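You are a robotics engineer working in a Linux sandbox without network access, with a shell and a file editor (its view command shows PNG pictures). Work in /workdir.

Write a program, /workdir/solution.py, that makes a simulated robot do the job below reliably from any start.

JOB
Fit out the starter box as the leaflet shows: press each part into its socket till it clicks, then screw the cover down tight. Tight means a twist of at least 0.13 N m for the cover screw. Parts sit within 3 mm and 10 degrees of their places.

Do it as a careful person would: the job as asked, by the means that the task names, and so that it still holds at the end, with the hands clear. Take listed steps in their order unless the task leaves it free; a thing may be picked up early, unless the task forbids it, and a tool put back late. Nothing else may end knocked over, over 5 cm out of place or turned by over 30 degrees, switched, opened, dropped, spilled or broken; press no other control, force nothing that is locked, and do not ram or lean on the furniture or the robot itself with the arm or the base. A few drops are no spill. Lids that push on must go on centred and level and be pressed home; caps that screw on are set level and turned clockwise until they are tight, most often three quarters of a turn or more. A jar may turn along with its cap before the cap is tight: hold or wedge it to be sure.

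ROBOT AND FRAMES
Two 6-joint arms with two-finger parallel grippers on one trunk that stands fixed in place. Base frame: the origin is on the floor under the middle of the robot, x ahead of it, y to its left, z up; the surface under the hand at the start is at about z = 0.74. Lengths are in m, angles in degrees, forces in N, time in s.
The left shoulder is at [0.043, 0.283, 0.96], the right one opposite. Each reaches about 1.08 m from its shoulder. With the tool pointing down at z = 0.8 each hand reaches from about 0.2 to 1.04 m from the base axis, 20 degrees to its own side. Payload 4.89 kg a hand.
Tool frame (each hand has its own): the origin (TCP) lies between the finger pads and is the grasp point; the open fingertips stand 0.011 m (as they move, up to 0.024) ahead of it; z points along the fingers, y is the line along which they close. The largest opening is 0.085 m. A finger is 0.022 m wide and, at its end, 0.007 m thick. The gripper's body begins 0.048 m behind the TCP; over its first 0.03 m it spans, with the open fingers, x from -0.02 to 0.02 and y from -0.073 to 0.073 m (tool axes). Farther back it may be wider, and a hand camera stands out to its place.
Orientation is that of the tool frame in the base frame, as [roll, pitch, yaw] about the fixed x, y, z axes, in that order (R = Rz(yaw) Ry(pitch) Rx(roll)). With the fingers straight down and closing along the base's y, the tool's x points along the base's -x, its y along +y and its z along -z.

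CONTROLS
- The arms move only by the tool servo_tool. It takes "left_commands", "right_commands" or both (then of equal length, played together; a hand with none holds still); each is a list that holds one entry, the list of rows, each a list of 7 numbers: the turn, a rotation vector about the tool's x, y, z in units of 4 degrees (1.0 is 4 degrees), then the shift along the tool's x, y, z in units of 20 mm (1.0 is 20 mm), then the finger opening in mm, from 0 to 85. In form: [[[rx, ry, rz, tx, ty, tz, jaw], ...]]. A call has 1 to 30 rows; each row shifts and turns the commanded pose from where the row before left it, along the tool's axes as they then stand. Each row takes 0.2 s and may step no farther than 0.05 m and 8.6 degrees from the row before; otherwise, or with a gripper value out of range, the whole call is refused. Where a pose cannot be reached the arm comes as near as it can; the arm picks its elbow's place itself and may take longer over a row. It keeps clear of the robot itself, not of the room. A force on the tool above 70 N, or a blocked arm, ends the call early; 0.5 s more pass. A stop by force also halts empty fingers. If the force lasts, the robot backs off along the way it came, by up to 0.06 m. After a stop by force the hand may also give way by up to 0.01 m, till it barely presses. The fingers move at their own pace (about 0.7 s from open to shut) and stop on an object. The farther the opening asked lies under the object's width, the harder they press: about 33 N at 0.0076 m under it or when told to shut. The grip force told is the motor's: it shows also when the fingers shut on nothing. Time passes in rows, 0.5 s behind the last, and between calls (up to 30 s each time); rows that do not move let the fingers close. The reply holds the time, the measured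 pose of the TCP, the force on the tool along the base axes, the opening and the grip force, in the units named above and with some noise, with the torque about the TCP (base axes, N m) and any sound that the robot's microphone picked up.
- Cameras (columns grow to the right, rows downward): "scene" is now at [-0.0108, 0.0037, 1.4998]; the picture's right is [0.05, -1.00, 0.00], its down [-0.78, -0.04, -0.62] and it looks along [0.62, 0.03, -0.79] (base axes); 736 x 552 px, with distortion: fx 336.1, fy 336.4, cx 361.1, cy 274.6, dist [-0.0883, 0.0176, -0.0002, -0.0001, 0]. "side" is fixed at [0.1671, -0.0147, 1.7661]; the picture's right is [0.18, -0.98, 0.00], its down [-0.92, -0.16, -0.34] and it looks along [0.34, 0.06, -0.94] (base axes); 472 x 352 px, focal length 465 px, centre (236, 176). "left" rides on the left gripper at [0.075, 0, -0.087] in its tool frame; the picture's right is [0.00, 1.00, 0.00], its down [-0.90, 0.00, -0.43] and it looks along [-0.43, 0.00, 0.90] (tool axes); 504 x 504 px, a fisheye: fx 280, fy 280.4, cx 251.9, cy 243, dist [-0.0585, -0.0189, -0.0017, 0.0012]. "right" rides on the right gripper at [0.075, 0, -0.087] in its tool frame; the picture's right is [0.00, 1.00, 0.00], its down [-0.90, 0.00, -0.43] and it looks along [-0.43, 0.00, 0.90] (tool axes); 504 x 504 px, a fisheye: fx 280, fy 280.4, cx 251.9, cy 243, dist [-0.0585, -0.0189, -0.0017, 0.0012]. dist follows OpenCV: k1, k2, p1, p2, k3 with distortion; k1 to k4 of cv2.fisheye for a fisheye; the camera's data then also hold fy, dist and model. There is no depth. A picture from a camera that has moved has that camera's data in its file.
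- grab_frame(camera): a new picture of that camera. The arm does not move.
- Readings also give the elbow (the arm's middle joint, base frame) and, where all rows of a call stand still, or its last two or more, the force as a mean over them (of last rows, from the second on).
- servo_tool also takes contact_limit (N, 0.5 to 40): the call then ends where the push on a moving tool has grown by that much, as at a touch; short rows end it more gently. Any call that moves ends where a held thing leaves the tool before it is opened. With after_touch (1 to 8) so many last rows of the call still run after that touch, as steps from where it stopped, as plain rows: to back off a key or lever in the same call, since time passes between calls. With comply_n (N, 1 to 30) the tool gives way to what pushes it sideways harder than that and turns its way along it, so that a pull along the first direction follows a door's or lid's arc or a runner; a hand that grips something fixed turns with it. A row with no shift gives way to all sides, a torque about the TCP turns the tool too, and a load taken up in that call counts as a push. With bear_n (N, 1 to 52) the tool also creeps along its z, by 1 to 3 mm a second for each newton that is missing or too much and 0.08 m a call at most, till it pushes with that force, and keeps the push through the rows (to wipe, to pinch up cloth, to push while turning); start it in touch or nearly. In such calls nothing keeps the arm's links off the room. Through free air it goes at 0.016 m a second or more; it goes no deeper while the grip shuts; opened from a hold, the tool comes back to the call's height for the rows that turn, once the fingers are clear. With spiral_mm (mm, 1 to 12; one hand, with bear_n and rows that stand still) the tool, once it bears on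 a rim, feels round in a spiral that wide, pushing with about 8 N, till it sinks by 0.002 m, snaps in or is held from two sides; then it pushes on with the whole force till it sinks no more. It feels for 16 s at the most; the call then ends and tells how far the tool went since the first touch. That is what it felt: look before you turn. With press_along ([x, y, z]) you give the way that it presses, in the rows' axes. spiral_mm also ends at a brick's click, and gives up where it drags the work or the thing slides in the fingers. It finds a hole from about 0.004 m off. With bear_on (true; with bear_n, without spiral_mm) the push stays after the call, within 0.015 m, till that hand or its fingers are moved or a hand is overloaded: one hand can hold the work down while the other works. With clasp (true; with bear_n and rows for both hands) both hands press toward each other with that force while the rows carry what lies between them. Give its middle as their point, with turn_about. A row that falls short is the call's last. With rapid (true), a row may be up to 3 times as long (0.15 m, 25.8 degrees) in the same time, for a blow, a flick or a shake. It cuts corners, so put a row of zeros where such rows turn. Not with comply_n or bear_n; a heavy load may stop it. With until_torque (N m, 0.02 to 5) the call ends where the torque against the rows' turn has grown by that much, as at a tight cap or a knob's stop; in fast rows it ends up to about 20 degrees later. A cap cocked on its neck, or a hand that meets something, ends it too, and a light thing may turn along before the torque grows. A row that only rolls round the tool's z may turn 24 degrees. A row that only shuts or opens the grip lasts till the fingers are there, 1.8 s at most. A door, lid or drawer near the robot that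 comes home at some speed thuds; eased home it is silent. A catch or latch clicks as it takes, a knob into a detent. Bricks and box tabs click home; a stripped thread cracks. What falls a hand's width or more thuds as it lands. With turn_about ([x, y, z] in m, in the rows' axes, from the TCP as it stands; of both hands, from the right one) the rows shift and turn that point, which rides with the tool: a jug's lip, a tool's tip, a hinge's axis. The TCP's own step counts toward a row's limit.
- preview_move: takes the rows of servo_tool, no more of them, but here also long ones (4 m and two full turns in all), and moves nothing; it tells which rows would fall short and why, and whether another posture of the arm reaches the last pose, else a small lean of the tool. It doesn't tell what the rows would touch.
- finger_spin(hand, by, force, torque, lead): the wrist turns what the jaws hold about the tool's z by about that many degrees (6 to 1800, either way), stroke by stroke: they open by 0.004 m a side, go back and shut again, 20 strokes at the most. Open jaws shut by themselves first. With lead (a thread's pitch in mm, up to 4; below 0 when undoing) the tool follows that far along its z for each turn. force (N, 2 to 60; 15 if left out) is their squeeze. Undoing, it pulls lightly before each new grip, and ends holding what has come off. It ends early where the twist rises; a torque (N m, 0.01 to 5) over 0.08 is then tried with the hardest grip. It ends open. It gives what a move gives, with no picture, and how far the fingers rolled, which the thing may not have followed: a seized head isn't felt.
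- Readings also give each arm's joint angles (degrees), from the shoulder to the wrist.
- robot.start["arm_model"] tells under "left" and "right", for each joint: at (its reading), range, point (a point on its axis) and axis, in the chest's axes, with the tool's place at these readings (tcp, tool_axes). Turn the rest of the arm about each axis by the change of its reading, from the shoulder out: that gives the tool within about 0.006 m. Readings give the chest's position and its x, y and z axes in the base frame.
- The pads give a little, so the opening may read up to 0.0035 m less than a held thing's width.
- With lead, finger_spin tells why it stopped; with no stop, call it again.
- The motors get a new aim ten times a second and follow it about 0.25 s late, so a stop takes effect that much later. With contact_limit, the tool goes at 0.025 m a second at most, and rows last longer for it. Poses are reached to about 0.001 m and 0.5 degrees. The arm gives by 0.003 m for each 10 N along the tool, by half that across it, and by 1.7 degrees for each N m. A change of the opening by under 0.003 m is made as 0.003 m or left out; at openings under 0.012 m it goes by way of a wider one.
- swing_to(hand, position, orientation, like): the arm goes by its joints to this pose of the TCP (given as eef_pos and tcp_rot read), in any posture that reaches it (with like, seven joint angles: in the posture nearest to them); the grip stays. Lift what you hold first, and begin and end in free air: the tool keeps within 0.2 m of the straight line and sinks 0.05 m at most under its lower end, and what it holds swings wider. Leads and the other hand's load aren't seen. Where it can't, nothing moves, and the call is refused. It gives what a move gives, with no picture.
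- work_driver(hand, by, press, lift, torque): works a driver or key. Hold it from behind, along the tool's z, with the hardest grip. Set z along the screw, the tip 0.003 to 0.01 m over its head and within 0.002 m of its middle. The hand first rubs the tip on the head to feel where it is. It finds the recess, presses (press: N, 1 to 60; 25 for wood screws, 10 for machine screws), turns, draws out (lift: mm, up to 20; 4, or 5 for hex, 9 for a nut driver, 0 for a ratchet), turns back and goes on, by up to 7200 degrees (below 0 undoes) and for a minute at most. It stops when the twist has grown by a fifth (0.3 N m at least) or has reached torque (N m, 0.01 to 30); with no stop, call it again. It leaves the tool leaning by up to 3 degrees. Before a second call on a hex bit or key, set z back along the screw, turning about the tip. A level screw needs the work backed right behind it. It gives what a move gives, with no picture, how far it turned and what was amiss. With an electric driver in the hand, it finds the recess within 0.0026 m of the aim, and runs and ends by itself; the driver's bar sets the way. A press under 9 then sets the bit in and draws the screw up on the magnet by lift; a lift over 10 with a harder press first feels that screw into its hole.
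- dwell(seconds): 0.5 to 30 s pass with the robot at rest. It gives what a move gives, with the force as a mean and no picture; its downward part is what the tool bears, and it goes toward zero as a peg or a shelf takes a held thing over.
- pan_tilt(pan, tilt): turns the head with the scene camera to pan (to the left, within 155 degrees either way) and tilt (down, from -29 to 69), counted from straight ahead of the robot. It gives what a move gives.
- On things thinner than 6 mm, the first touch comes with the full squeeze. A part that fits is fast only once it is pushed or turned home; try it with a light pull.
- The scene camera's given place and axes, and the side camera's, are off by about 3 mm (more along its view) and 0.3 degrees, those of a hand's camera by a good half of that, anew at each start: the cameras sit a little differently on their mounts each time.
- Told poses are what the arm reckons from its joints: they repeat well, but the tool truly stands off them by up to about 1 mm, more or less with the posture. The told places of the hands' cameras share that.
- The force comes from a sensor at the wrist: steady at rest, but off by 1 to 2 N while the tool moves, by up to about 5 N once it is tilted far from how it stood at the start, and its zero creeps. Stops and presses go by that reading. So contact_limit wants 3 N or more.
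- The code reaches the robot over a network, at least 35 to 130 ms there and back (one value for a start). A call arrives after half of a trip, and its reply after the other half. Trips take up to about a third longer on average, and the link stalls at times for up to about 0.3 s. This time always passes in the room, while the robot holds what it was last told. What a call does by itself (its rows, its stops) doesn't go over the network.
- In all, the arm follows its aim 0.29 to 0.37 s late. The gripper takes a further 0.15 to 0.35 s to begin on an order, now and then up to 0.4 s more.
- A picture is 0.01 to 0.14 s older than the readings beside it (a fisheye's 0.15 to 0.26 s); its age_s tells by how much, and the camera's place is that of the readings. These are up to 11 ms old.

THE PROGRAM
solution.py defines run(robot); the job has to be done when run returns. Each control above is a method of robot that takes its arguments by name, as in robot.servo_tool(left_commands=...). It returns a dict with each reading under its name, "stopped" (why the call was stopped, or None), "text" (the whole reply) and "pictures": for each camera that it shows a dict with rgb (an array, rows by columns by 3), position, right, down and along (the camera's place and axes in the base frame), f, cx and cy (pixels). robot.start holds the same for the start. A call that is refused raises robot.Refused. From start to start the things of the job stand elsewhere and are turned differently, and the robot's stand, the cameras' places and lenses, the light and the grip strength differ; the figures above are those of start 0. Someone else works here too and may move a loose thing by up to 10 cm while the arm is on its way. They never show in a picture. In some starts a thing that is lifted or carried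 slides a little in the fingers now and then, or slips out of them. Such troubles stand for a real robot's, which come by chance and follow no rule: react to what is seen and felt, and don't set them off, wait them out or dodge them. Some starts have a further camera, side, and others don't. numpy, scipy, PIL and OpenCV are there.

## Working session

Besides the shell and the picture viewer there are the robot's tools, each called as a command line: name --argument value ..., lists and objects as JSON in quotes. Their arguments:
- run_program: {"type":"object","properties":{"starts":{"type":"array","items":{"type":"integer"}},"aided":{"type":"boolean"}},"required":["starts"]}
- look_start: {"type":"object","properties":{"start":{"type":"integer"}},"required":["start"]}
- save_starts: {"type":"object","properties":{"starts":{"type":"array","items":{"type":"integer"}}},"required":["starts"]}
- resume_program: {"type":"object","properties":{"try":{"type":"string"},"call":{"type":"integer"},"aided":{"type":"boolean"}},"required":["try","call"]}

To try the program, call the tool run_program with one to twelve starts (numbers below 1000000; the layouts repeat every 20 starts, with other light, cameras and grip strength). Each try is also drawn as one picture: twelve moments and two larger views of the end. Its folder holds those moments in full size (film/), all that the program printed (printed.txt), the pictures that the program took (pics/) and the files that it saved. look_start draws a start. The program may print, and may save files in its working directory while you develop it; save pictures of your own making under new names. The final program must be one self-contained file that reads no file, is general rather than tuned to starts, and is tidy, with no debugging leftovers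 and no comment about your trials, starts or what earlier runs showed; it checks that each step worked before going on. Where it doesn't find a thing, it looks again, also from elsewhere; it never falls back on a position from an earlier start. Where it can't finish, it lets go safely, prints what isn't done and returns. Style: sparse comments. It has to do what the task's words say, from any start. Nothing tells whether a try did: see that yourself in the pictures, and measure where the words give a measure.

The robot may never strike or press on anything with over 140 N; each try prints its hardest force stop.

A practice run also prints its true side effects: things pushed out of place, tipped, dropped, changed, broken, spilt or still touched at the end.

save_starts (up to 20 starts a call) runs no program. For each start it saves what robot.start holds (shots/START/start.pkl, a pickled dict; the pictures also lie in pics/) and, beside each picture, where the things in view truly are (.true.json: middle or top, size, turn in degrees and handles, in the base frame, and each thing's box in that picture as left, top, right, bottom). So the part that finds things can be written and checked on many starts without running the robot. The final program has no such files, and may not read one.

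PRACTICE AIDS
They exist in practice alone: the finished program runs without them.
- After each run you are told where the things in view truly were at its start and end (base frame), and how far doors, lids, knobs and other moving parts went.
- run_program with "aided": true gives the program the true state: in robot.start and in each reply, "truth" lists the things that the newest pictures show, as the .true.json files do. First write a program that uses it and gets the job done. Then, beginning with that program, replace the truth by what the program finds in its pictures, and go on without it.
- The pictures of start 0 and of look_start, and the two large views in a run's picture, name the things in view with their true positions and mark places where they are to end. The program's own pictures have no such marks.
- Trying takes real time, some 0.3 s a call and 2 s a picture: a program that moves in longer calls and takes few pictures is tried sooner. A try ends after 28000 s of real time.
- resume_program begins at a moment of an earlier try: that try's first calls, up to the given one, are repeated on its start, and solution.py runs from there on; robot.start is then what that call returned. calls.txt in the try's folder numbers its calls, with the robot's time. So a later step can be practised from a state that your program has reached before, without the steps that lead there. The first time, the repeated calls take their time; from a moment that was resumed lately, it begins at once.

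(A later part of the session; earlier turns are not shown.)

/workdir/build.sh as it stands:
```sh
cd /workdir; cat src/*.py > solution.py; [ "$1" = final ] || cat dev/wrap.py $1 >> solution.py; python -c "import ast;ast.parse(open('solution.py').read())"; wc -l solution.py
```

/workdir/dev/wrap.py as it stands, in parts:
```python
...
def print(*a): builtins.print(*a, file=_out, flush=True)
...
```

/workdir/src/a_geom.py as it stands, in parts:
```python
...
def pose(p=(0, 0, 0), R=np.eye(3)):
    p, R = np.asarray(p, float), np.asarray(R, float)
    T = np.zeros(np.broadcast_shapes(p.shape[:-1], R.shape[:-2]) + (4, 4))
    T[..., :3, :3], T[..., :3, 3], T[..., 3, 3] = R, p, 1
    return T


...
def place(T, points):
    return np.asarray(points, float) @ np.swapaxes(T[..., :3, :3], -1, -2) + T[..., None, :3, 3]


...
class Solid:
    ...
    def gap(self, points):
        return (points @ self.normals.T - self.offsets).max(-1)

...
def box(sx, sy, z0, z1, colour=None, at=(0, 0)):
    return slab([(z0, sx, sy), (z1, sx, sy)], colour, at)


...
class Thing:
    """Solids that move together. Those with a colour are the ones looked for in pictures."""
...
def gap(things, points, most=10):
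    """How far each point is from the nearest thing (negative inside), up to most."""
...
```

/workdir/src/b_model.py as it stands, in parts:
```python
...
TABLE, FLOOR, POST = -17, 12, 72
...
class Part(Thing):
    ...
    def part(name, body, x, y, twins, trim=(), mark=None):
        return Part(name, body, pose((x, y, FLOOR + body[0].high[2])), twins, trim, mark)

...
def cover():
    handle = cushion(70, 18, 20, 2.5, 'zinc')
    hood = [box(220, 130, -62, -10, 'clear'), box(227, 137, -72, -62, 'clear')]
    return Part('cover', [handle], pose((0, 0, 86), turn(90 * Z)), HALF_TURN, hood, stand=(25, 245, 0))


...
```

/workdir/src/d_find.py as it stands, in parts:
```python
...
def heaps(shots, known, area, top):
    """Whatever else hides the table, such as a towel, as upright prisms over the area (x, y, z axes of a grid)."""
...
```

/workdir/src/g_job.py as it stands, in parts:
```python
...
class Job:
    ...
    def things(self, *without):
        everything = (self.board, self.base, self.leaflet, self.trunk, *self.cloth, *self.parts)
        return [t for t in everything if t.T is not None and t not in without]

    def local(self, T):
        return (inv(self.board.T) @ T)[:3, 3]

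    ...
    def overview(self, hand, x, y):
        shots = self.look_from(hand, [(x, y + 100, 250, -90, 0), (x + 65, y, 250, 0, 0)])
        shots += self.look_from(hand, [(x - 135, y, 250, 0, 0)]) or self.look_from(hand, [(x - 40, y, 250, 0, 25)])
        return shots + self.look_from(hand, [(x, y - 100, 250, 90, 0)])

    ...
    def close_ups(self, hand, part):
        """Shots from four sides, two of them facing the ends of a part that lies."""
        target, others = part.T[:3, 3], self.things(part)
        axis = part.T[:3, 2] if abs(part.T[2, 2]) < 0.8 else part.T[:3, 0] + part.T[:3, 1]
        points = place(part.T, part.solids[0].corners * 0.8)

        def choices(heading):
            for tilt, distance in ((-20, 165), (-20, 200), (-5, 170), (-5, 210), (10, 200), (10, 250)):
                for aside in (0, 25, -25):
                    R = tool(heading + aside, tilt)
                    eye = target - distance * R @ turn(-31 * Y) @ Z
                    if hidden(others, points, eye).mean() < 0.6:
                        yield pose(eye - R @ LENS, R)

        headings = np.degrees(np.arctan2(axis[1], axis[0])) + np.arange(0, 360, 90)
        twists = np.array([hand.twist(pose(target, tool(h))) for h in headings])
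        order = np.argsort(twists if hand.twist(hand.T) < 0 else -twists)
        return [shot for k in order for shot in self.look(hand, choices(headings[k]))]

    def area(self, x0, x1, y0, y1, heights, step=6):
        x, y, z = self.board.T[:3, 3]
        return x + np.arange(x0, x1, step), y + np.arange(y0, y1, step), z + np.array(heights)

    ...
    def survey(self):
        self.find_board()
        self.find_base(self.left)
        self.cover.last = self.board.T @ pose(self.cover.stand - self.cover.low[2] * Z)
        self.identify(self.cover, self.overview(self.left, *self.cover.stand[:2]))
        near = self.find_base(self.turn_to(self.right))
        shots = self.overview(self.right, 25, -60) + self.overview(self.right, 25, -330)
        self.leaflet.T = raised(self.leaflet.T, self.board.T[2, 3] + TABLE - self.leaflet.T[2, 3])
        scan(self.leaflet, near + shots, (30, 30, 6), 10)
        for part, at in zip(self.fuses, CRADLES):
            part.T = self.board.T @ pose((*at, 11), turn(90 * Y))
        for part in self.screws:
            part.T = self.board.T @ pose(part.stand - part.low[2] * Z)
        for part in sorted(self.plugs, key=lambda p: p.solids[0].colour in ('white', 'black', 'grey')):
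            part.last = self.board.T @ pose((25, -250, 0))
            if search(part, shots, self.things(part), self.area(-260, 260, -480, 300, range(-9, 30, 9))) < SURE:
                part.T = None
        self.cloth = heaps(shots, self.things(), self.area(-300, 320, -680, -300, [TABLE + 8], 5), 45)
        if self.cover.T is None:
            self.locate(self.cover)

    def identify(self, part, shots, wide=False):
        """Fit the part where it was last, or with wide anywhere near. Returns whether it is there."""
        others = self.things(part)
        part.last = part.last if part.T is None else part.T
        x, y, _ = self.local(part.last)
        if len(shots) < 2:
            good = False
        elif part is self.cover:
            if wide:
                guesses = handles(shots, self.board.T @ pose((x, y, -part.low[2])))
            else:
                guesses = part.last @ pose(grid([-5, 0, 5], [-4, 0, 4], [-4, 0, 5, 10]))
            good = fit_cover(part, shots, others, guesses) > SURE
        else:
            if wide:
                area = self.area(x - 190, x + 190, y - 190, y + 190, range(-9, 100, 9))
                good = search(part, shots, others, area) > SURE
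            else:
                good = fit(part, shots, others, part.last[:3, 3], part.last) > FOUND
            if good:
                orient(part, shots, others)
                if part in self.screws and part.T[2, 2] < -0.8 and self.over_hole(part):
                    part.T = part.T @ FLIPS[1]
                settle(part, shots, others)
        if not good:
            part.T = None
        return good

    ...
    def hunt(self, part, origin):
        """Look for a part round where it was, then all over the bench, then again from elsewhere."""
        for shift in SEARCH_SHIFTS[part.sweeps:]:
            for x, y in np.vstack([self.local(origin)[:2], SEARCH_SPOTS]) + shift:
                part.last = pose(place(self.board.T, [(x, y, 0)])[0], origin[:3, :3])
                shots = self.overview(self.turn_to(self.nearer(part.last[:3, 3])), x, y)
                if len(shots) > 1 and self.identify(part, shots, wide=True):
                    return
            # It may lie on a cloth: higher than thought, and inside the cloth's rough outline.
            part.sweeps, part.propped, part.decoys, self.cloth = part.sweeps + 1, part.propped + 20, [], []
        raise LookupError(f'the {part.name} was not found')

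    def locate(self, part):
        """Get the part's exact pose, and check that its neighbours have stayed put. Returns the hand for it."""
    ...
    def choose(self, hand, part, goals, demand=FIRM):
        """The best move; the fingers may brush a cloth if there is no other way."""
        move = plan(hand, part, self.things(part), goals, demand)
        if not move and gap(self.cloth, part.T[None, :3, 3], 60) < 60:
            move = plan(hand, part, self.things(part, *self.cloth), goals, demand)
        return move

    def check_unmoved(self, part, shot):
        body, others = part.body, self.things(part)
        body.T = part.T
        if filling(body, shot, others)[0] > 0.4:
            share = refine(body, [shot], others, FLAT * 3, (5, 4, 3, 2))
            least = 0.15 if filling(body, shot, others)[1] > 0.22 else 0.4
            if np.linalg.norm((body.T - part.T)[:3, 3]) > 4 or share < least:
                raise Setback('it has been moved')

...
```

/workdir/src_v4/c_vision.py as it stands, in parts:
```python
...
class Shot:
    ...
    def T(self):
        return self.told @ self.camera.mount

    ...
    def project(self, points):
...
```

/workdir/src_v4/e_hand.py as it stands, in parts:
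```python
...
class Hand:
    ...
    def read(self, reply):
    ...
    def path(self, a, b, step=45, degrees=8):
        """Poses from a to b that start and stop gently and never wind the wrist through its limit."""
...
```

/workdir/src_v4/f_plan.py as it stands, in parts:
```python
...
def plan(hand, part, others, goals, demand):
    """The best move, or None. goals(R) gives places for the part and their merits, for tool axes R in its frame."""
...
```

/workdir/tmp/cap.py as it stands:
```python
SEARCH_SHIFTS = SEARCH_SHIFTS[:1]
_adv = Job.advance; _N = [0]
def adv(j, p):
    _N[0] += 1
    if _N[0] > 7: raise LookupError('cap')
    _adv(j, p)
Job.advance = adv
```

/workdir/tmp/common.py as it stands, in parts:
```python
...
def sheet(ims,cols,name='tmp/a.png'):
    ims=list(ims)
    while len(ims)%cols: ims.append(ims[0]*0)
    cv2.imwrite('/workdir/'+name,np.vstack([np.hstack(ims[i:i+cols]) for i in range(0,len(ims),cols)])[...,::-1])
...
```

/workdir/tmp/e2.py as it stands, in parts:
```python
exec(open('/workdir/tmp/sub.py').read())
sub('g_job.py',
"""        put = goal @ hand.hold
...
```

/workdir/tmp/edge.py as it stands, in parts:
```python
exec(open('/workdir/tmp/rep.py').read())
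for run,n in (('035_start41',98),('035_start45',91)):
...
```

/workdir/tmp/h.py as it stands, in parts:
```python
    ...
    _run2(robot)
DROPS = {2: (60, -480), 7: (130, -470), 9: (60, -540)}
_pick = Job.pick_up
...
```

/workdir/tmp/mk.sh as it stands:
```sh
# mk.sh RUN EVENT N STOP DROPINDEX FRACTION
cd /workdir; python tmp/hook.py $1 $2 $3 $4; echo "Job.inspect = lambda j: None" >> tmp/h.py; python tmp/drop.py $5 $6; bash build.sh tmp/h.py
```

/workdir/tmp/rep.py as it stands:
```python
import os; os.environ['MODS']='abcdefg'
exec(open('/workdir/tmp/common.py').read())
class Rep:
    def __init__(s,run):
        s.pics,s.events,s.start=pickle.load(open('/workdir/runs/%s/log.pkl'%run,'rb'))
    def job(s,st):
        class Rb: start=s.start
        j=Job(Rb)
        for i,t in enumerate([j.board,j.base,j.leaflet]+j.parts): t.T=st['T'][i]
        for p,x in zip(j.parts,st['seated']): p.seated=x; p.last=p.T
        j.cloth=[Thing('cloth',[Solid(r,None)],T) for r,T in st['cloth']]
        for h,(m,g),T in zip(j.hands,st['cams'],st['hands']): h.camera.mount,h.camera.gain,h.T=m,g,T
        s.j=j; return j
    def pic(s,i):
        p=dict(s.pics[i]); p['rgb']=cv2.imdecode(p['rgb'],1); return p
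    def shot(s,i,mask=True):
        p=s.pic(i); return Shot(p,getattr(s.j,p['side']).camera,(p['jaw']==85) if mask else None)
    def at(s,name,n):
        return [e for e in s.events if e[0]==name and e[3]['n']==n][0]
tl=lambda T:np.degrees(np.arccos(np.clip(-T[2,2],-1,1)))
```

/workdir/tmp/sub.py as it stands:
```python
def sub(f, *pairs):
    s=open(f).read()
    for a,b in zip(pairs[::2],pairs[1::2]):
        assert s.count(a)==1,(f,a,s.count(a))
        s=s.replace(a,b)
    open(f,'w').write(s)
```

```bash
cd /workdir; grep -v "TOUCH" runs/040_start41/log.txt | cut -c1-150 | awk 'NR>75' | awk 'NR<=42 || NR%4==0' | head -75
```

```text
surge module: it slipped out of the fingers
  t1093 #141 identify surge module n2 False q0.00 ev0.00 none (7s)
  t1117 #145 identify surge module n4 False q0.00 ev0.00 none (0s)
  t1138 #149 identify surge module n4 False q0.13 ev0.00 none (12s)
  t1170 #153 identify surge module n4 False q0.13 ev0.00 none (0s)
  t1177 #155 identify surge module n2 False q0.00 ev0.00 none (0s)
  t1197 #159 identify surge module n4 False q0.11 ev0.00 none (1s)
  t1205 #161 identify surge module n2 False q0.11 ev0.00 none (0s)
  t1224 #165 identify surge module n4 True q0.34 ev2.09 [ 127.  -386.    32.8] up[-0.2  0.7  0.7] err[ 68.1 154.2  33.3] tilt 49/105 (2s)
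  t1260 #169 identify surge module n4 False q0.11 ev0.00 none (1s)
  t1276 #173 identify surge module n4 True q0.32 ev0.00 [  46.3 -360.    70. ] up[ 0.6  0.2 -0.8] err[-12.5 180.3  70.4] tilt 144/105 (3s)
  t1296 #177 identify surge module n4 False q0.06 ev0.00 none (1s)
  t1312 #181 identify surge module n4 True q0.28 ev0.00 [ 128.  -377.5   47.2] up[ 0.7 -0.6 -0.3] err[ 69.1 162.7  47.6] tilt 110/105 (2s)
  t1331 #185 identify surge module n4 False q0.11 ev0.00 none (1s)
  t1348 #189 identify surge module n4 True q0.28 ev0.00 [  46.9 -377.    55.4] up[-1.  -0.1 -0. ] err[-12.  163.3  55.8] tilt 93/105 (3s)
  t1368 #193 identify surge module n4 False q0.04 ev0.00 none (1s)
  t1385 #197 identify surge module n4 False q0.29 ev0.00 none (2s)
  t1408 #201 identify surge module n4 False q0.26 ev0.00 none (13s)
  t1442 #205 identify surge module n4 False q0.26 ev0.00 none (0s)
  t1463 #209 identify surge module n4 True q0.28 ev0.00 [  56.9 -536.5    6.1] up[ 0.7 -0.7 -0.3] err[-2.1  3.8  6.5] tilt 105/105 (12s)
  t1492 #213 identify surge module n4 False q0.11 ev0.00 none (1s)
surge module: it could not be made out
  t1511 #217 identify surge module n4 False q0.27 ev0.00 none (3s)
  t1534 #221 identify surge module n4 False q0.22 ev0.00 none (14s)
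  t1569 #225 identify surge module n4 False q0.22 ev0.00 none (0s)
  t1590 #229 identify surge module n4 False q0.28 ev0.00 none (10s)
  t1621 #233 identify surge module n4 False q0.07 ev0.00 none (1s)
  t1643 #237 identify surge module n4 False q0.07 ev0.00 none (0s)
  t1664 #241 identify surge module n4 False q0.17 ev0.00 none (11s)
  t1697 #245 identify surge module n4 False q0.17 ev0.00 none (0s)
  t1718 #249 identify surge module n4 True q0.00 ev0.00 [  57.8 -431.4   55.4] up[-0.5  0.7 -0.5] err[ -1.1 109.   55.8] tilt 120/105 (9s)
  t1744 #253 identify surge module n4 False q0.12 ev0.00 none (1s)
  t1762 #257 identify surge module n4 True q0.23 ev0.00 [  58.3 -540.    -1.2] up[0.1 1.  0.2] err[-0.7  0.3 -0.8] tilt 76/105 (13s)
  t1791 #261 identify surge module n4 True q0.30 ev0.73 [  58.7 -540.    -1. ] up[-0.1  1.  -0.3] err[-0.3  0.4 -0.6] tilt 105/105 (1s)
MISSING air switch 0.17 [  95.2 -383.9   -3.5] up[ 0. -0.  1.] err[-11.1  -1.7  -2.2] tilt 1/0
  t1791 #261 identify air switch n4 False q0.00 ev0.00 none (1s)
  t1791 #261 choose w36 merit 23.6 tilt 45>60 up[0. 0. 1.] hold[ 0.  -3.7 -5.6] room 4.5 5.9 (1s)
  t1818 #262 grip right w36.8 (0s)
  t1858 #266 identify surge module n4 True q0.61 ev5.28 [-173.2  -31.1    4.8] up[0.  0.1 1. ] err[-0.7  0.5 -0.8] tilt 5/4 (1s)
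MISSING yellow jumper 0.00 [-121.5 -158.2   -9.6] up[ 0.1  1.  -0. ] err[ 0.9 -2.7 -0.2] tilt 92/90
  t1858 #266 identify yellow jumper n4 True q0.00 ev1.19 [-36.8 -16.7  18.2] up[0. 1. 0.] err[ 85.8 138.8  27.7] tilt 90/90 (1s)
  t1858 #266 choose w36 merit 12.5 tilt 5>0 up[0. 0. 1.] hold[ 0.   9.  -7.5] room 6.0 4.4 (0s)
  t1891 #268 follow_base [-0.4 -0.1  0. ] tilt 0.0 | ['[ 28.8 -29.5 125.9] up[ 0. -0.  1.] err[ 1.3 -1.1 -0.7] tilt 0/3'] (0s)
  t1953 #276 identify surge module n4 False q0.15 ev0.00 none (1s)
  t2067 #292 identify surge module n4 True q0.21 ev0.00 [-57.  -88.3  47.2] up[ 0.7  0.7 -0.1] err[-99.5  37.2  24.6] tilt 98/141 (12s)
  t2180 #308 identify surge module n4 False q0.16 ev0.00 none (1s)
surge module: it could not be made out
  t2385 #336 identify surge module n4 True q0.47 ev0.00 [  41.8 -125.3   22.1] up[-0.  -0.6 -0.8] err[-0.8  0.  -0.5] tilt 140/141 (1s)
MISSING red jumper 0.00 [ -90.7 -201.7    7.2] up[ 0.  1. -0.] err[ 17.6 -52.2  12.6] tilt 90/85
  t2490 #345 identify surge module n4 True q0.74 ev6.50 [-175.  -119.1    4.2] up[-0. -0.  1.] err[-0.5  0.5 -0.3] tilt 0/0 (1s)
  t2518 #347 bring_in high 16.4 (1s)
  t2599 #355 choose w18 merit 18.5 tilt 4>0 up[-0.  0.  1.] hold[-3.   0.   1.5] room 6.0 5.6 (0s)
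  t2672 #361 follow_base [-0.   0.   0.1] tilt 0.0 | [] (4s)
  t2728 #366 grip right w36.0 (0s)
  t2790 #371 install NOT SEATED (14s)
  t2908 #387 identify surge module n4 False q0.11 ev0.00 none (1s)
  t3000 #403 identify surge module n4 False q0.28 ev0.00 none (10s)
  t3087 #415 identify surge module n2 True q0.00 ev0.00 [-118.1 -168.9    2.7] up[ 0.2  1.  -0. ] err[-152.8 -101.4  -45.9] tilt 91/12 (2s)
  t3197 #431 identify surge module n4 False q0.12 ev0.00 none (1s)
  t3272 #443 identify surge module n4 False q0.16 ev0.00 none (1s)
  t3384 #459 identify surge module n4 False q0.15 ev0.00 none (1s)
  t3484 #473 identify surge module n2 False q0.00 ev0.00 none (0s)
^^^^^^^^
  File "solution.py", line 1575, in fit_in
    hand = self.locate(part)
  File "solution.py", line 1270, in hunt
Not done: fuse, fuse, yellow jumper, red jumper, breaker, air switch, relay, surge module, cover, screw, screw
```

View /workdir/runs/040_start41/film.png

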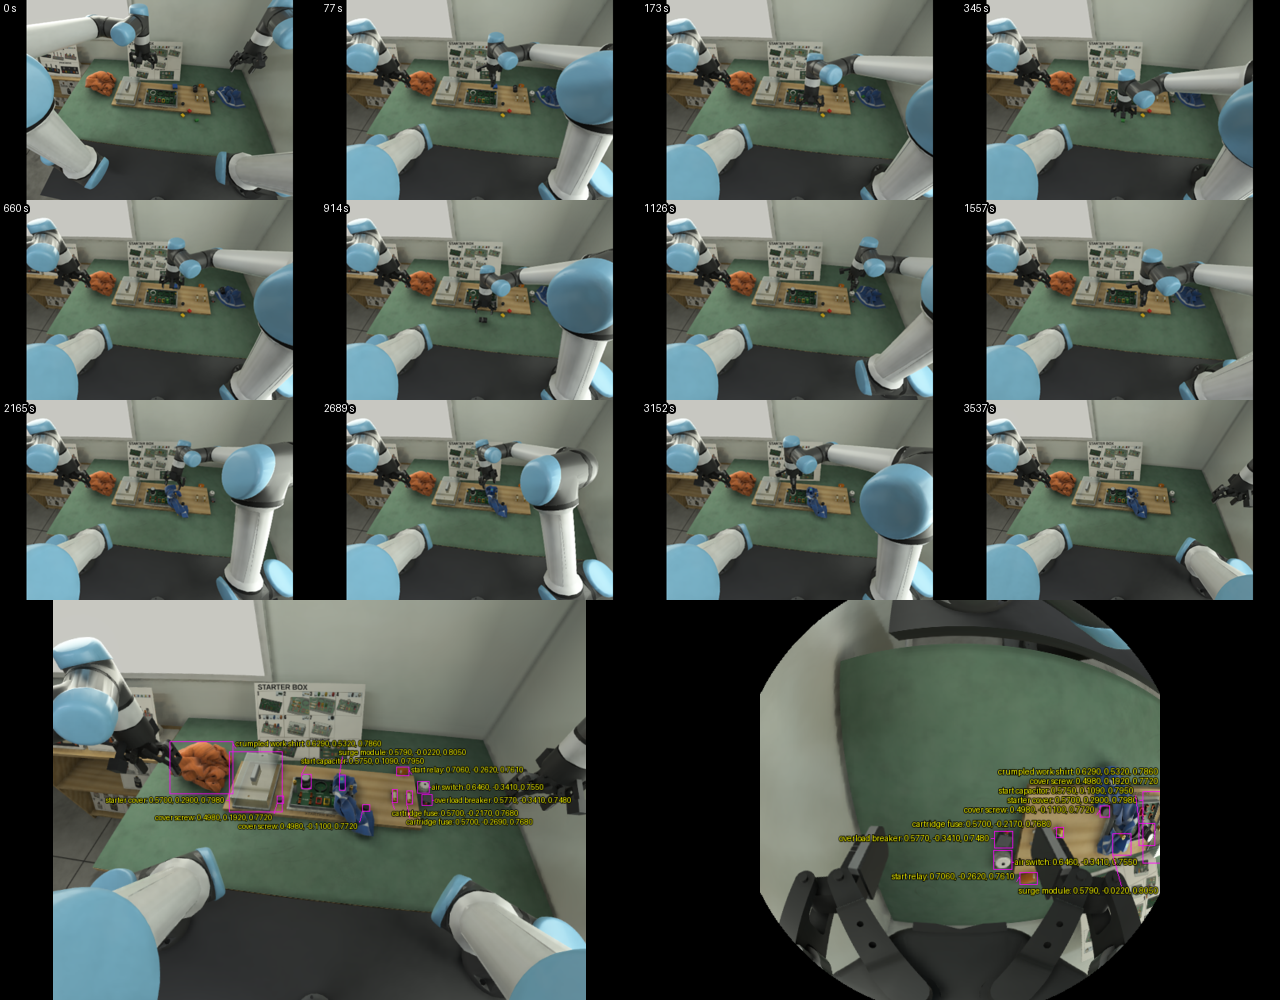

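```bash
cd /workdir/src && python - <<'E'
import sys; sys.path.insert(0,'/workdir/tmp')
from sub import sub
sub('g_job.py', """            # It may lie on a cloth: higher than thought, and inside the cloth's rough outline.
            part.sweeps, part.propped, part.decoys, self.cloth = part.sweeps + 1, part.propped + 20, [], []
""", """            part.sweeps, part.propped, part.decoys = part.sweeps + 1, part.propped + 20, []
""",
"""    def local(self, T):
""", """    def setting(self, part):
        \"\"\"The things a part is looked for among. One that is hard to find may be propped up on a cloth.\"\"\"
        return self.things(part, *self.cloth) if part.sweeps else self.things(part)

    def local(self, T):
""",
"target, others = part.T[:3, 3], self.things(part)", "target, others = part.T[:3, 3], self.setting(part)",
"""        others = self.things(part)
        part.last = part.last if""", """        others = self.setting(part)
        part.last = part.last if""",
"body, others = part.body, self.things(part)", "body, others = part.body, self.setting(part)",
"""        \"\"\"The best move; the fingers may brush a cloth if there is no other way.\"\"\"
""", """        \"\"\"The best move. The fingers may brush a cloth if need be, but then stay high, so as not to pinch it.\"\"\"
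""",
"""        if not move and gap(self.cloth, part.T[None, :3, 3], 60) < 60:
            move = plan(hand, part, self.things(part, *self.cloth), goals, demand)
        return move
""", """        for depth in (-3, 1, 5, 30) if gap(self.cloth, part.T[None, :3, 3], 60) < 60 else ():
            mat = Thing('mat', [box(120, 120, -depth - 20, -depth)], pose(part.T[:3, 3]))
            move = move or plan(hand, part, [mat, *self.things(part, *self.cloth)], goals, demand)
        return move
""")
E
cd /workdir; python - <<'E'
s=open('tmp/h.py').read()
s=s.replace("DROPS = {2: (60, -480), 7: (130, -470), 9: (60, -540)}","DROPS = {3: (90, -500), 8: (120, -490), 9: (70, -495)}")
open('tmp/h.py','w').write(s)
E
cat tmp/cap.py | tail -6 | sed 's/> 7/> 22/' >> tmp/h.py; bash build.sh tmp/h.py
```

```text
1753 solution.py
```

run_program --starts '[41]' --aided true

```text
start 41: the program ran to its end; ended at 1858 s after 760 calls; force stops 0; side effects: none; picture: runs/041_start41/film.png
truly, at the start (base frame, m): starter cover middle [0.57, 0.29, 0.798], turned 0.0 degrees; start capacitor middle [0.652, -0.206, 0.774], turned 87.0 degrees; air switch middle [0.646, -0.341, 0.755], turned 68.0 degrees; start relay middle [0.704, -0.262, 0.761], turned 0.0 degrees; surge module middle [0.665, -0.051, 0.766], turned 18.0 degrees; overload breaker middle [0.578, -0.342, 0.748], turned 165.0 degrees; red jumper middle [0.454, -0.157, 0.764], turned -156.0 degrees; yellow jumper middle [0.424, -0.113, 0.747], turned -137.0 degrees; green jumper middle [0.396, -0.206, 0.75], turned 17.0 degrees; cartridge fuse middle [0.57, -0.217, 0.768], turned 0.0 degrees; cartridge fuse middle [0.57, -0.271, 0.768], turned 0.0 degrees; cover screw middle [0.498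, 0.192, 0.772], turned -90.0 degrees; cover screw middle [0.498, -0.11, 0.772], turned -90.0 degrees; starter base middle [0.545, 0.045, 0.793], turned -90.0 degrees; starter kit board middle [0.57, 0.045, 0.755], turned -90.0 degrees; starter box leaflet middle [0.83, 0.127, 0.873], turned -85.0 degrees
truly, at the end (base frame, m): starter cover middle [0.57, 0.29, 0.798], turned 0.0 degrees; start capacitor middle [0.652, -0.203, 0.774], turned 87.0 degrees; air switch middle [0.646, -0.341, 0.755], turned 68.0 degrees; start relay middle [0.573, 0.007, 0.787], turned -90.0 degrees; surge module middle [0.575, -0.029, 0.79], turned -90.0 degrees; overload breaker middle [0.578, -0.342, 0.748], turned 165.0 degrees; red jumper middle [0.454, -0.157, 0.764], turned -156.0 degrees; yellow jumper middle [0.511, 0.027, 0.781], turned -90.0 degrees; green jumper middle [0.396, -0.206, 0.75], turned 17.0 degrees; cartridge fuse middle [0.57, -0.217, 0.768], turned 0.0 degrees; cartridge fuse middle [0.57, -0.271, 0.768], turned 0.0 degrees; cover screw middle [0.498, 0.192, 0.772], turned -90.0 degrees; cover screw middle [0.498, -0.11, 0.772], turned -90.0 degrees; crumpled work shirt middle [0.645, 0.545, 0.781], its own corners (two of the hem, then the upper outer ends) [[0.585, 0.432, 0.742], [0.605, 0.466, 0.741], [0.713, 0.437, 0.771], [0.674, 0.442, 0.741]], the middle of its top edge [0.664, 0.623, 0.793], 14% lying open; shop towel middle [0.646, -0.483, 0.754], its own corners [[0.673, -0.505, 0.741], [0.697, -0.407, 0.765], [0.664, -0.376, 0.741], [0.546, -0.588, 0.741]], 28% lying open
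seated ---x----xx---
```

```bash
cd /workdir; cat > tmp/shirt.py <<'E'
exec(open('/workdir/tmp/rep.py').read())
r=Rep('041_start41'); j=r.job(r.events[0][3]); last=None
for i,p in enumerate(r.pics):
    for t in p['truth'] or []:
        if 'shirt' in t['name']: print(i,p['side'],t['centre'],j.local(p['tool']).round(), '%.0f'%tl(p['tool']))
E
python tmp/shirt.py | head -30; grep -E "^[a-zA-Z]|choose|SEATED|True" runs/041_start41/log.txt | cut -c1-130 | head -50
```

```text
1 right [0.629, 0.532, 0.786] [-134. -170.   48.] 5
2 right [0.629, 0.532, 0.786] [-131. -132.   38.] 20
3 right [0.629, 0.532, 0.786] [ -81. -120.   60.] 20
4 right [0.629, 0.532, 0.786] [-125. -163.   57.] 0
5 right [0.629, 0.532, 0.786] [  92. -475.  163.] 0
6 right [0.629, 0.532, 0.786] [ 231. -500.  163.] 0
7 right [0.629, 0.532, 0.786] [  31. -500.  162.] 0
8 right [0.629, 0.532, 0.786] [  92. -525.  163.] 0
14 right [0.629, 0.532, 0.786] [ 165. -330.  163.] 0
16 right [0.629, 0.532, 0.786] [  25. -355.  163.] 0
17 right [0.629, 0.532, 0.786] [-171.  -35.  162.] 0
19 right [0.629, 0.532, 0.786] [-179.  -61.  140.] 25
20 right [0.629, 0.532, 0.786] [-170.  -85.  163.] 0
21 right [0.629, 0.532, 0.786] [  91. -474.  163.] 0
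22 right [0.629, 0.532, 0.786] [ 232. -500.  163.] 0
23 right [0.629, 0.532, 0.786] [  31. -500.  163.] 0
24 right [0.629, 0.532, 0.786] [  92. -525.  163.] 0
30 right [0.629, 0.532, 0.786] [ 165. -331.  163.] 0
32 right [0.629, 0.532, 0.786] [  25. -355.  163.] 0
33 right [0.629, 0.532, 0.786] [-170.  -36.  164.] 0
35 right [0.629, 0.532, 0.786] [-179.  -60.  139.] 25
36 right [0.629, 0.532, 0.786] [-170.  -85.  163.] 0
38 right [0.629, 0.532, 0.786] [-178. -330.  139.] 25
39 left [0.629, 0.532, 0.786] [ 25. 270. 162.] 0
40 left [0.629, 0.532, 0.786] [165. 245. 163.] 0
41 left [0.629, 0.532, 0.786] [-35. 245. 163.] 0
43 left [0.629, 0.532, 0.786] [-29. 244. 163.] 0
44 left [0.629, 0.532, 0.786] [-180.  245.  139.] 25
53 right [0.629, 0.532, 0.786] [  86. -396.  163.] 0
54 right [0.629, 0.532, 0.786] [ 225. -419.  162.] 0
  t27 #4 identify yellow jumper n4 True q0.76 ev2.11 [-121.2 -158.6   -9.7] up[-0.  1.  0.] err[-0.8 -0.1 -0.3] tilt 90/90 (1s)
  t27 #4 choose w20 merit 14.1 tilt 0>0 up[0. 1. 0.] hold[ 0. -3. -6.] room 4.2 4.0 (0s)
DROP at [  91.2 -499.6   55.9]
yellow jumper: it slipped out of the fingers
  t147 #21 identify yellow jumper n4 True q0.09 ev0.00 [-33.7 -18.6  15.4] up[-0.2 -1.   0. ] err[-125.1  454.8   16.9] tilt 88/89
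  t287 #49 identify yellow jumper n4 True q0.09 ev0.00 [-35.9 -17.6  12.8] up[-0. -1. -0.] err[-127.3  455.8   14.2] tilt 90/89 (1
  t331 #57 identify yellow jumper n4 True q0.61 ev0.00 [  91.2 -473.3   -1.9] up[ 0.5 -0.9 -0. ] err[-0.7  0.  -0.4] tilt 91/89 (1
  t348 #61 identify yellow jumper n4 True q0.55 ev0.00 [  91.4 -473.3   -1.8] up[-0.5  0.9 -0.1] err[-0.6 -0.  -0.4] tilt 94/89 (1
  t348 #61 choose w24 merit 9.8 tilt 10>38 up[0. 1. 0.] hold[0.6 4.2 0. ] room -22.5 4.5 (1s)
  t406 #66 identify yellow jumper n4 True q0.81 ev1.49 [-175.2 -120.3   -9.6] up[ 0. -1. -0.] err[-0.8  0.4 -0.2] tilt 90/90 (1s)
  t406 #66 choose w20 merit 21.1 tilt 30>60 up[0. 0. 1.] hold[ 0.  -1.3  0.8] room 3.2 3.2 (1s)
yellow jumper: it slipped out of the fingers
  t461 #70 identify yellow jumper n4 True q0.83 ev7.60 [-178.9 -125.7   -4.5] up[-0.  0.  1.] err[-0.5  0.9 -0. ] tilt 0/0 (1s)
  t480 #74 identify yellow jumper n4 True q0.70 ev7.08 [-178.8 -126.    -4.7] up[ 0. -0.  1.] err[-0.4  0.6 -0.3] tilt 0/0 (1s)
  t480 #74 choose w14 merit 12.3 tilt 0>0 up[0. 0. 1.] hold[0. 0. 0.] room 6.0 3.9 (0s)
yellow jumper: it slipped out of the fingers
  t524 #79 identify yellow jumper n4 True q0.89 ev7.31 [-174.5 -120.4   -4.6] up[-0.  0.  1.] err[-0.1  0.2 -0.2] tilt 0/0 (1s)
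  t543 #83 identify yellow jumper n4 True q0.69 ev7.37 [-174.7 -120.6   -4.5] up[ 0. -0.  1.] err[-0.2  0.  -0.1] tilt 0/0 (1s)
  t543 #83 choose w20 merit 15.3 tilt 0>0 up[0. 0. 1.] hold[0. 0. 0.] room 6.0 3.9 (0s)
  t591 #85 install SEATED (1s)
  t611 #89 identify relay n4 True q0.50 ev8.24 [ 160.8 -306.     3.5] up[-0.4 -0.9  0.3] err[-0.2  0.2 -0.4] tilt 72/72 (1s)
  t611 #89 choose w32 merit 20.3 tilt 30>53 up[0. 0. 1.] hold[-1.8  4.2  0.6] room 4.0 6.0 (1s)
DROP at [ 120.2 -490.6   56.6]
relay: it slipped out of the fingers
  t752 #112 identify relay n4 True q0.12 ev4.03 [ 88.5 401.7  -0.6] up[-1.  -0.2  0.1] err[-20.7 892.4  -0.5] tilt 84/100 (11s)
  t956 #148 identify relay n4 True q0.51 ev-2.00 [ 110.7 -488.3    0.8] up[-0.2 -1.  -0.1] err[-0.1  0.5 -0.5] tilt 96/100 (1s)
  t975 #152 identify relay n4 True q0.43 ev-2.00 [ 110.9 -488.2    0.9] up[-0.2  1.   0.2] err[ 0.   0.6 -0.4] tilt 80/100 (1s)
  t975 #152 choose w36 merit 10.1 tilt 14>0 up[0. 1. 0.] hold[-9.  6.  0.] room -22.4 6.0 (2s)
  t1033 #157 identify relay n4 True q0.64 ev6.34 [-176.1 -119.4   -5.7] up[ 0. -1.  0.] err[-0.9  1.2 -0.3] tilt 90/90 (1s)
  t1033 #157 choose w32 merit 22.0 tilt 30>60 up[0. 0. 1.] hold[-1.8  1.3 -0.8] room 4.5 6.0 (1s)
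  t1092 #161 identify relay n4 True q0.62 ev10.05 [-175.4 -119.4    0.6] up[ 0. -0.  1.] err[-0.2  0.2 -1. ] tilt 0/0 (1s)
  t1092 #161 choose w22 merit 13.1 tilt 0>0 up[0. 0. 1.] hold[ 0.  0. -3.] room 6.0 5.0 (0s)
  t1141 #163 install SEATED (1s)
  t1159 #167 identify surge module n4 True q0.76 ev1.73 [120.  -95.9   9.2] up[ 0.  1. -0.] err[-0.6  0.3 -0.3] tilt 90/90 (1s)
  t1159 #167 choose w36 merit 14.9 tilt 0>0 up[0. 1. 0.] hold[ 0.  -4.5 -0. ] room 4.7 4.5 (1s)
DROP at [  69.6 -494.8   56.1]
surge module: it slipped out of the fingers
  t1351 #196 identify surge module n4 True q0.49 ev0.00 [  93.  -369.    42.7] up[ 0.  -0.8 -0.6] err[ 18.2 124.4  37.1] tilt 127/
  t1410 #208 identify surge module n4 True q0.23 ev0.00 [  32.5 -522.1    6.2] up[-0.3 -0.9 -0.1] err[-42.5 -28.7   0.6] tilt 97/8
  t1533 #228 identify surge module n4 True q0.32 ev0.00 [  29.5 -516.9   21.2] up[0.2 1.  0.1] err[-45.5 -23.5  15.6] tilt 82/81 (
  t1656 #248 identify surge module n4 True q0.25 ev0.00 [  75.8 -483.7   16.4] up[ 0.2 -0.8  0.5] err[ 0.8  9.6 10.8] tilt 60/81 (
  t1685 #252 identify surge module n4 True q0.54 ev0.00 [  74.9 -492.7    5.6] up[0.5 0.8 0.2] err[-0.1  0.7  0. ] tilt 81/81 (1s)
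  t1685 #252 choose w42 merit 12.2 tilt 10>30 up[0. 1. 0.] hold[11.5  2.   0. ] room -20.0 5.5 (1s)
  t1740 #257 identify surge module n4 True q0.81 ev1.51 [-174.7 -119.5   -7.8] up[-0.  1. -0.] err[-0.3  0.1 -0.3] tilt 90/90 (1s)
  t1740 #257 choose w36 merit 23.1 tilt 30>60 up[0. 0. 1.] hold[ 0.   0.2 -3.3] room 3.9 6.0 (1s)
  t1794 #261 identify surge module n4 True q0.78 ev6.51 [-175.5 -119.     4.3] up[-0. -0.  1.] err[-0.   0.6 -0.3] tilt 0/0 (1s)
  t1794 #261 choose w36 merit 12.3 tilt 0>0 up[0. 0. 1.] hold[ 0.  -9.  -7.5] room 6.0 4.4 (0s)
  t1852 #263 install SEATED (1s)
Not done: fuse, fuse, green jumper, red jumper, breaker, air switch, capacitor, cover, screw, screwException ignored on flushing sys.stdout:
BrokenPipeError: [Errno 32] Broken pipe
```

```bash
cd /workdir/src && python - <<'E'
import sys; sys.path.insert(0,'/workdir/tmp')
from sub import sub
sub('g_job.py', """        self.identify(self.cover, self.overview(self.left, *self.cover.stand[:2]))
""", """        far_end = self.overview(self.left, *self.cover.stand[:2])
        self.identify(self.cover, far_end)
""", """        if self.cover.T is None:
            self.locate(self.cover)
""", """        self.cloth += heaps(far_end, self.things(), self.area(-200, 250, 370, 600, [TABLE + 8], 5), 90)
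        if self.cover.T is None:
            self.locate(self.cover)
""")
E
cd /workdir; cat > tmp/shirt2.py <<'E'
import glob
exec(open('/workdir/tmp/rep.py').read())
ims=[]
for d in sorted(glob.glob('/workdir/runs/03[345]_start*')):
    run=os.path.basename(d); r=Rep(run); e=[e for e in r.events if e[0]=='survey'][0]; j=r.job(e[3])
    c=[e for e in r.events if e[0]=='identify'][0]; j.cover.T=c[3]['T'][13]
    shots=[r.shot(i) for i in range(c[2]['n']-4,c[2]['n'])]
    h=heaps(shots,j.things(),j.area(-200,250,370,600,[TABLE+8],5),90)
    P=[place(inv(j.board.T)@t.T,t.corners) for t in h]
    print(run,[(p.min(0).round(),p.max(0).round()) for p in P], 'cover',j.cover.T is not None and j.local(j.cover.T).round())
    if len(ims)<8:
      for s in shots[::3]:
        im=np.clip(s.rgb*s.camera.gain,0,255).astype(np.uint8).copy()
        for t in h:
            for ring in t.solids[0].rings: cv2.polylines(im,[s.project(place(t.T,ring)).astype(np.int32)],True,(255,0,255),1)
        ims.append(cv2.resize(im[:380],(336,253)))
sheet(ims,4)
E
python tmp/shirt2.py
```

```text
033_start29 [(array([-24., 390., -17.]), array([176., 560.,  73.])), (array([-199.,  370.,  -17.]), array([-119.,  446.,   73.]))] cover [ 25. 245.  70.]Traceback (most recent call last):
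  File "/workdir/tmp/shirt2.py", line 5, in <module>
    run=os.path.basename(d); r=Rep(run); e=[e for e in r.events if e[0]=='survey'][0]; j=r.job(e[3])
                                                                                         ~~~~~^^^^^^
  File "<string>", line 8, in job
  File "<string>", line 1066, in __init__
  File "<string>", line 244, in base_solids
TypeError: 'numpy.ndarray' object is not callable
```

View /workdir/tmp/a.png

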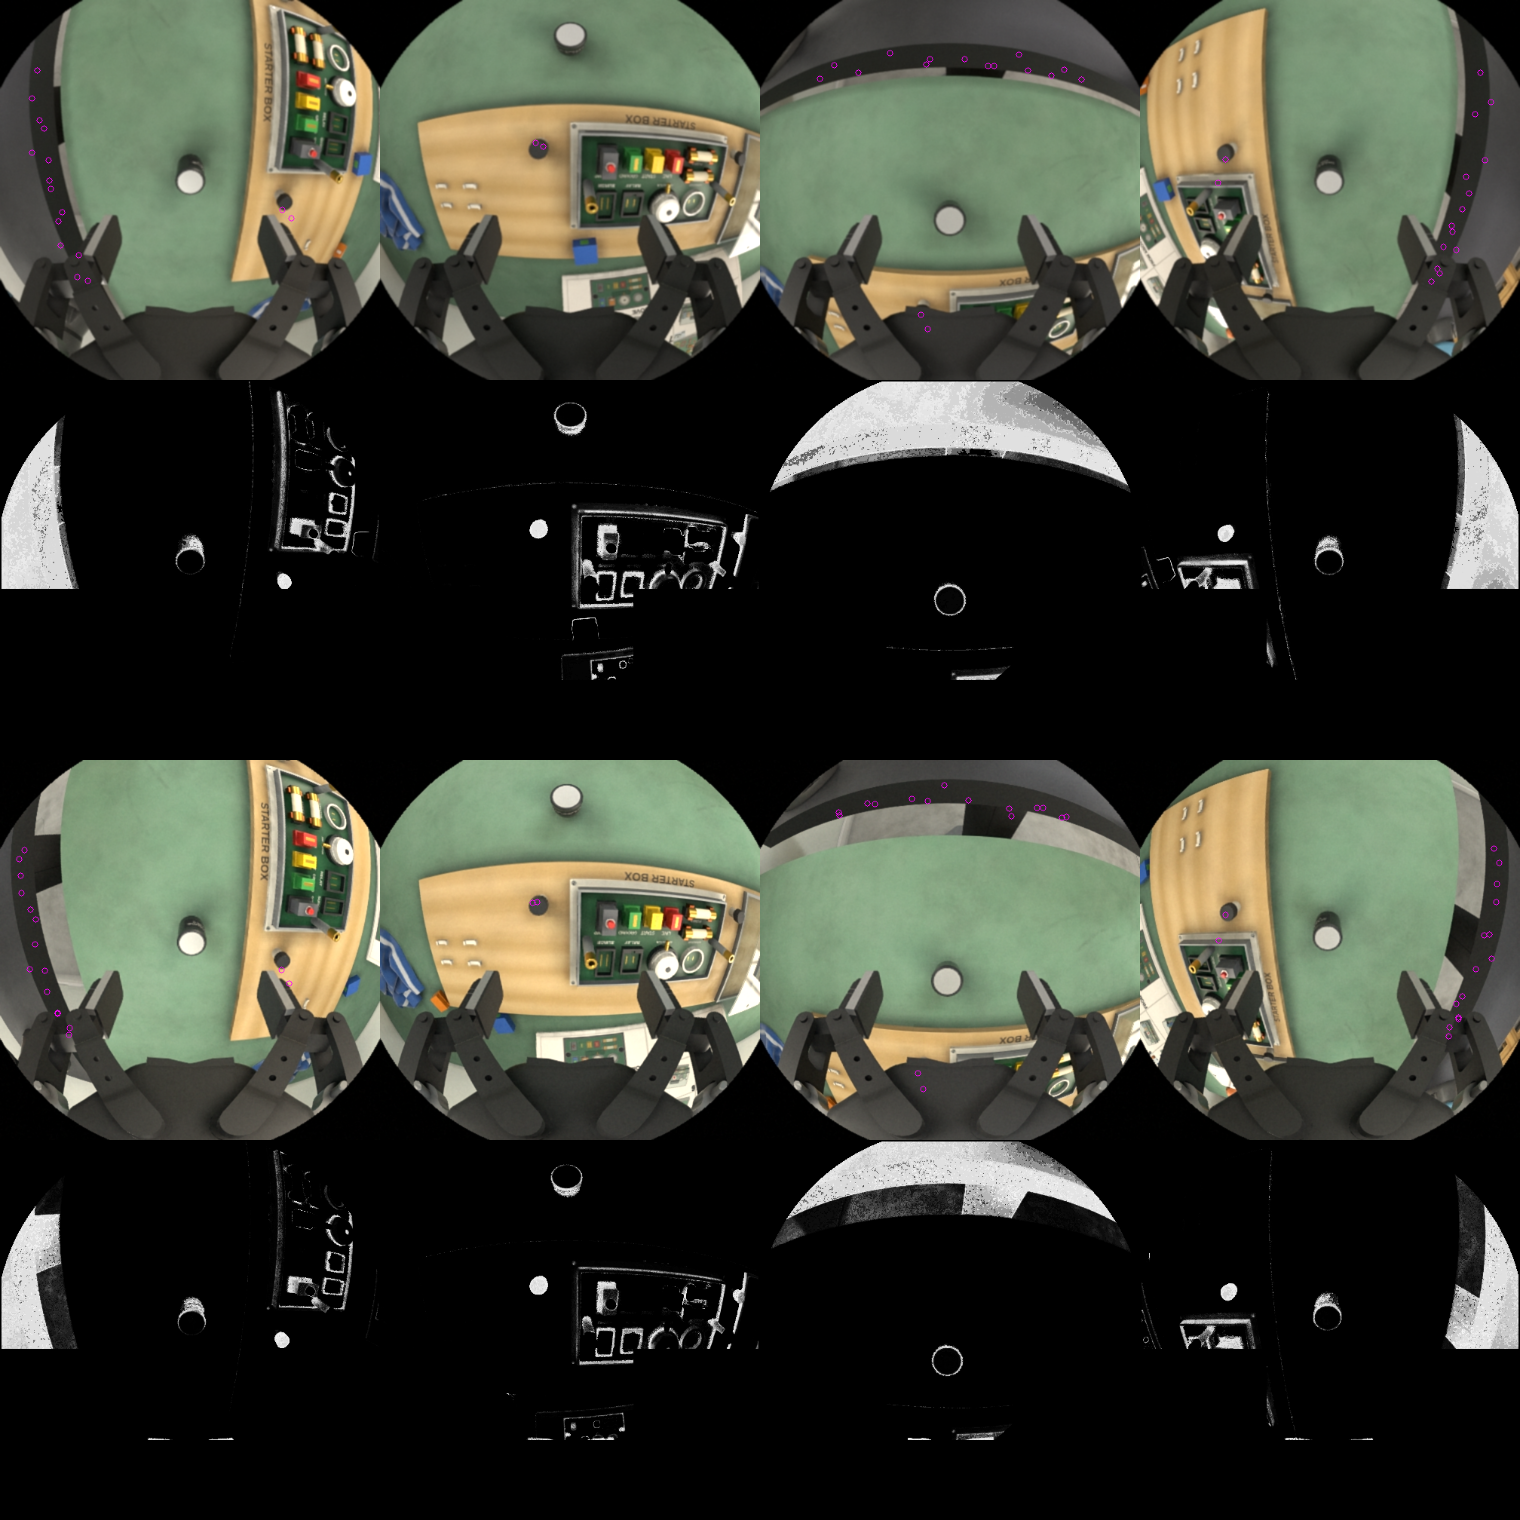

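```bash
cd /workdir; sed -i 's/for ring in t.solids\[0\].rings: cv2.polylines(im,\[s.project(place(t.T,ring))/for rg in t.solids[0].rings: cv2.polylines(im,[s.project(place(t.T,rg))/; s/len(ims)<8/len(ims)<4/' tmp/shirt2.py; python tmp/shirt2.py | sed 's/array//g'
```

```text
033_start29 [(([-24., 390., -17.]), ([176., 560.,  73.])), (([-199.,  370.,  -17.]), ([-119.,  446.,   73.]))] cover [ 25. 245.  70.]
033_start30 [(([-19., 390., -17.]), ([176., 560.,  73.]))] cover [ 25. 245.  71.]
033_start31 [(([-19., 390., -17.]), ([186., 560.,  73.])), (([-199.,  370.,  -17.]), ([-49., 555.,  73.]))] cover False
033_start32 [(([-21., 390., -17.]), ([174., 555.,  73.]))] cover [ 24. 245.  71.]
033_start35 [(([-19., 390., -17.]), ([186., 560.,  73.]))] cover [ 44. 286.  70.]
034_start36 [(([-20., 390., -17.]), ([180., 560.,  73.]))] cover [ 25. 244.  70.]
034_start37 [(([-20., 390., -17.]), ([179., 555.,  73.])), (([-200.,  370.,  -17.]), ([-95., 470.,  73.]))] cover [ 24. 245.  70.]
034_start38 [(([-21., 390., -17.]), ([179., 560.,  73.]))] cover [ 14. 254.  69.]
034_start39 [(([-18., 390., -17.]), ([177., 554.,  73.])), (([-198.,  370.,  -17.]), ([-108.,  456.,   73.]))] cover [ 26. 244.  70.]
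034_start40 [(([-25., 370., -17.]), ([175., 560.,  73.]))] cover False
035_start41 [(([-20., 390., -17.]), ([175., 555.,  73.]))] cover [ 25. 244.  71.]
035_start42 [(([-17., 389., -17.]), ([183., 554.,  73.]))] cover [ 27. 244.  70.]
035_start43 [(([-19., 390., -17.]), ([176., 565.,  73.]))] cover [ 25. 245.  71.]
035_start44 [(([-20., 370., -17.]), ([245., 555.,  73.])), (([-200.,  370.,  -17.]), ([-60., 560.,  73.]))] cover [ 24. 246.  70.]
035_start45 [(([-19., 390., -17.]), ([181., 555.,  73.])), (([-199.,  370.,  -17.]), ([-79., 510.,  73.]))] cover [ 25. 244.  71.]
```

```bash
cd /workdir; sed -i 's/self.area(-200, 250, 370, 600/self.area(-100, 250, 370, 600/' src/g_job.py; bash build.sh; awk 'length>120{print FILENAME": "FNR}' src/*.py
```

```text
1709 solution.py
```

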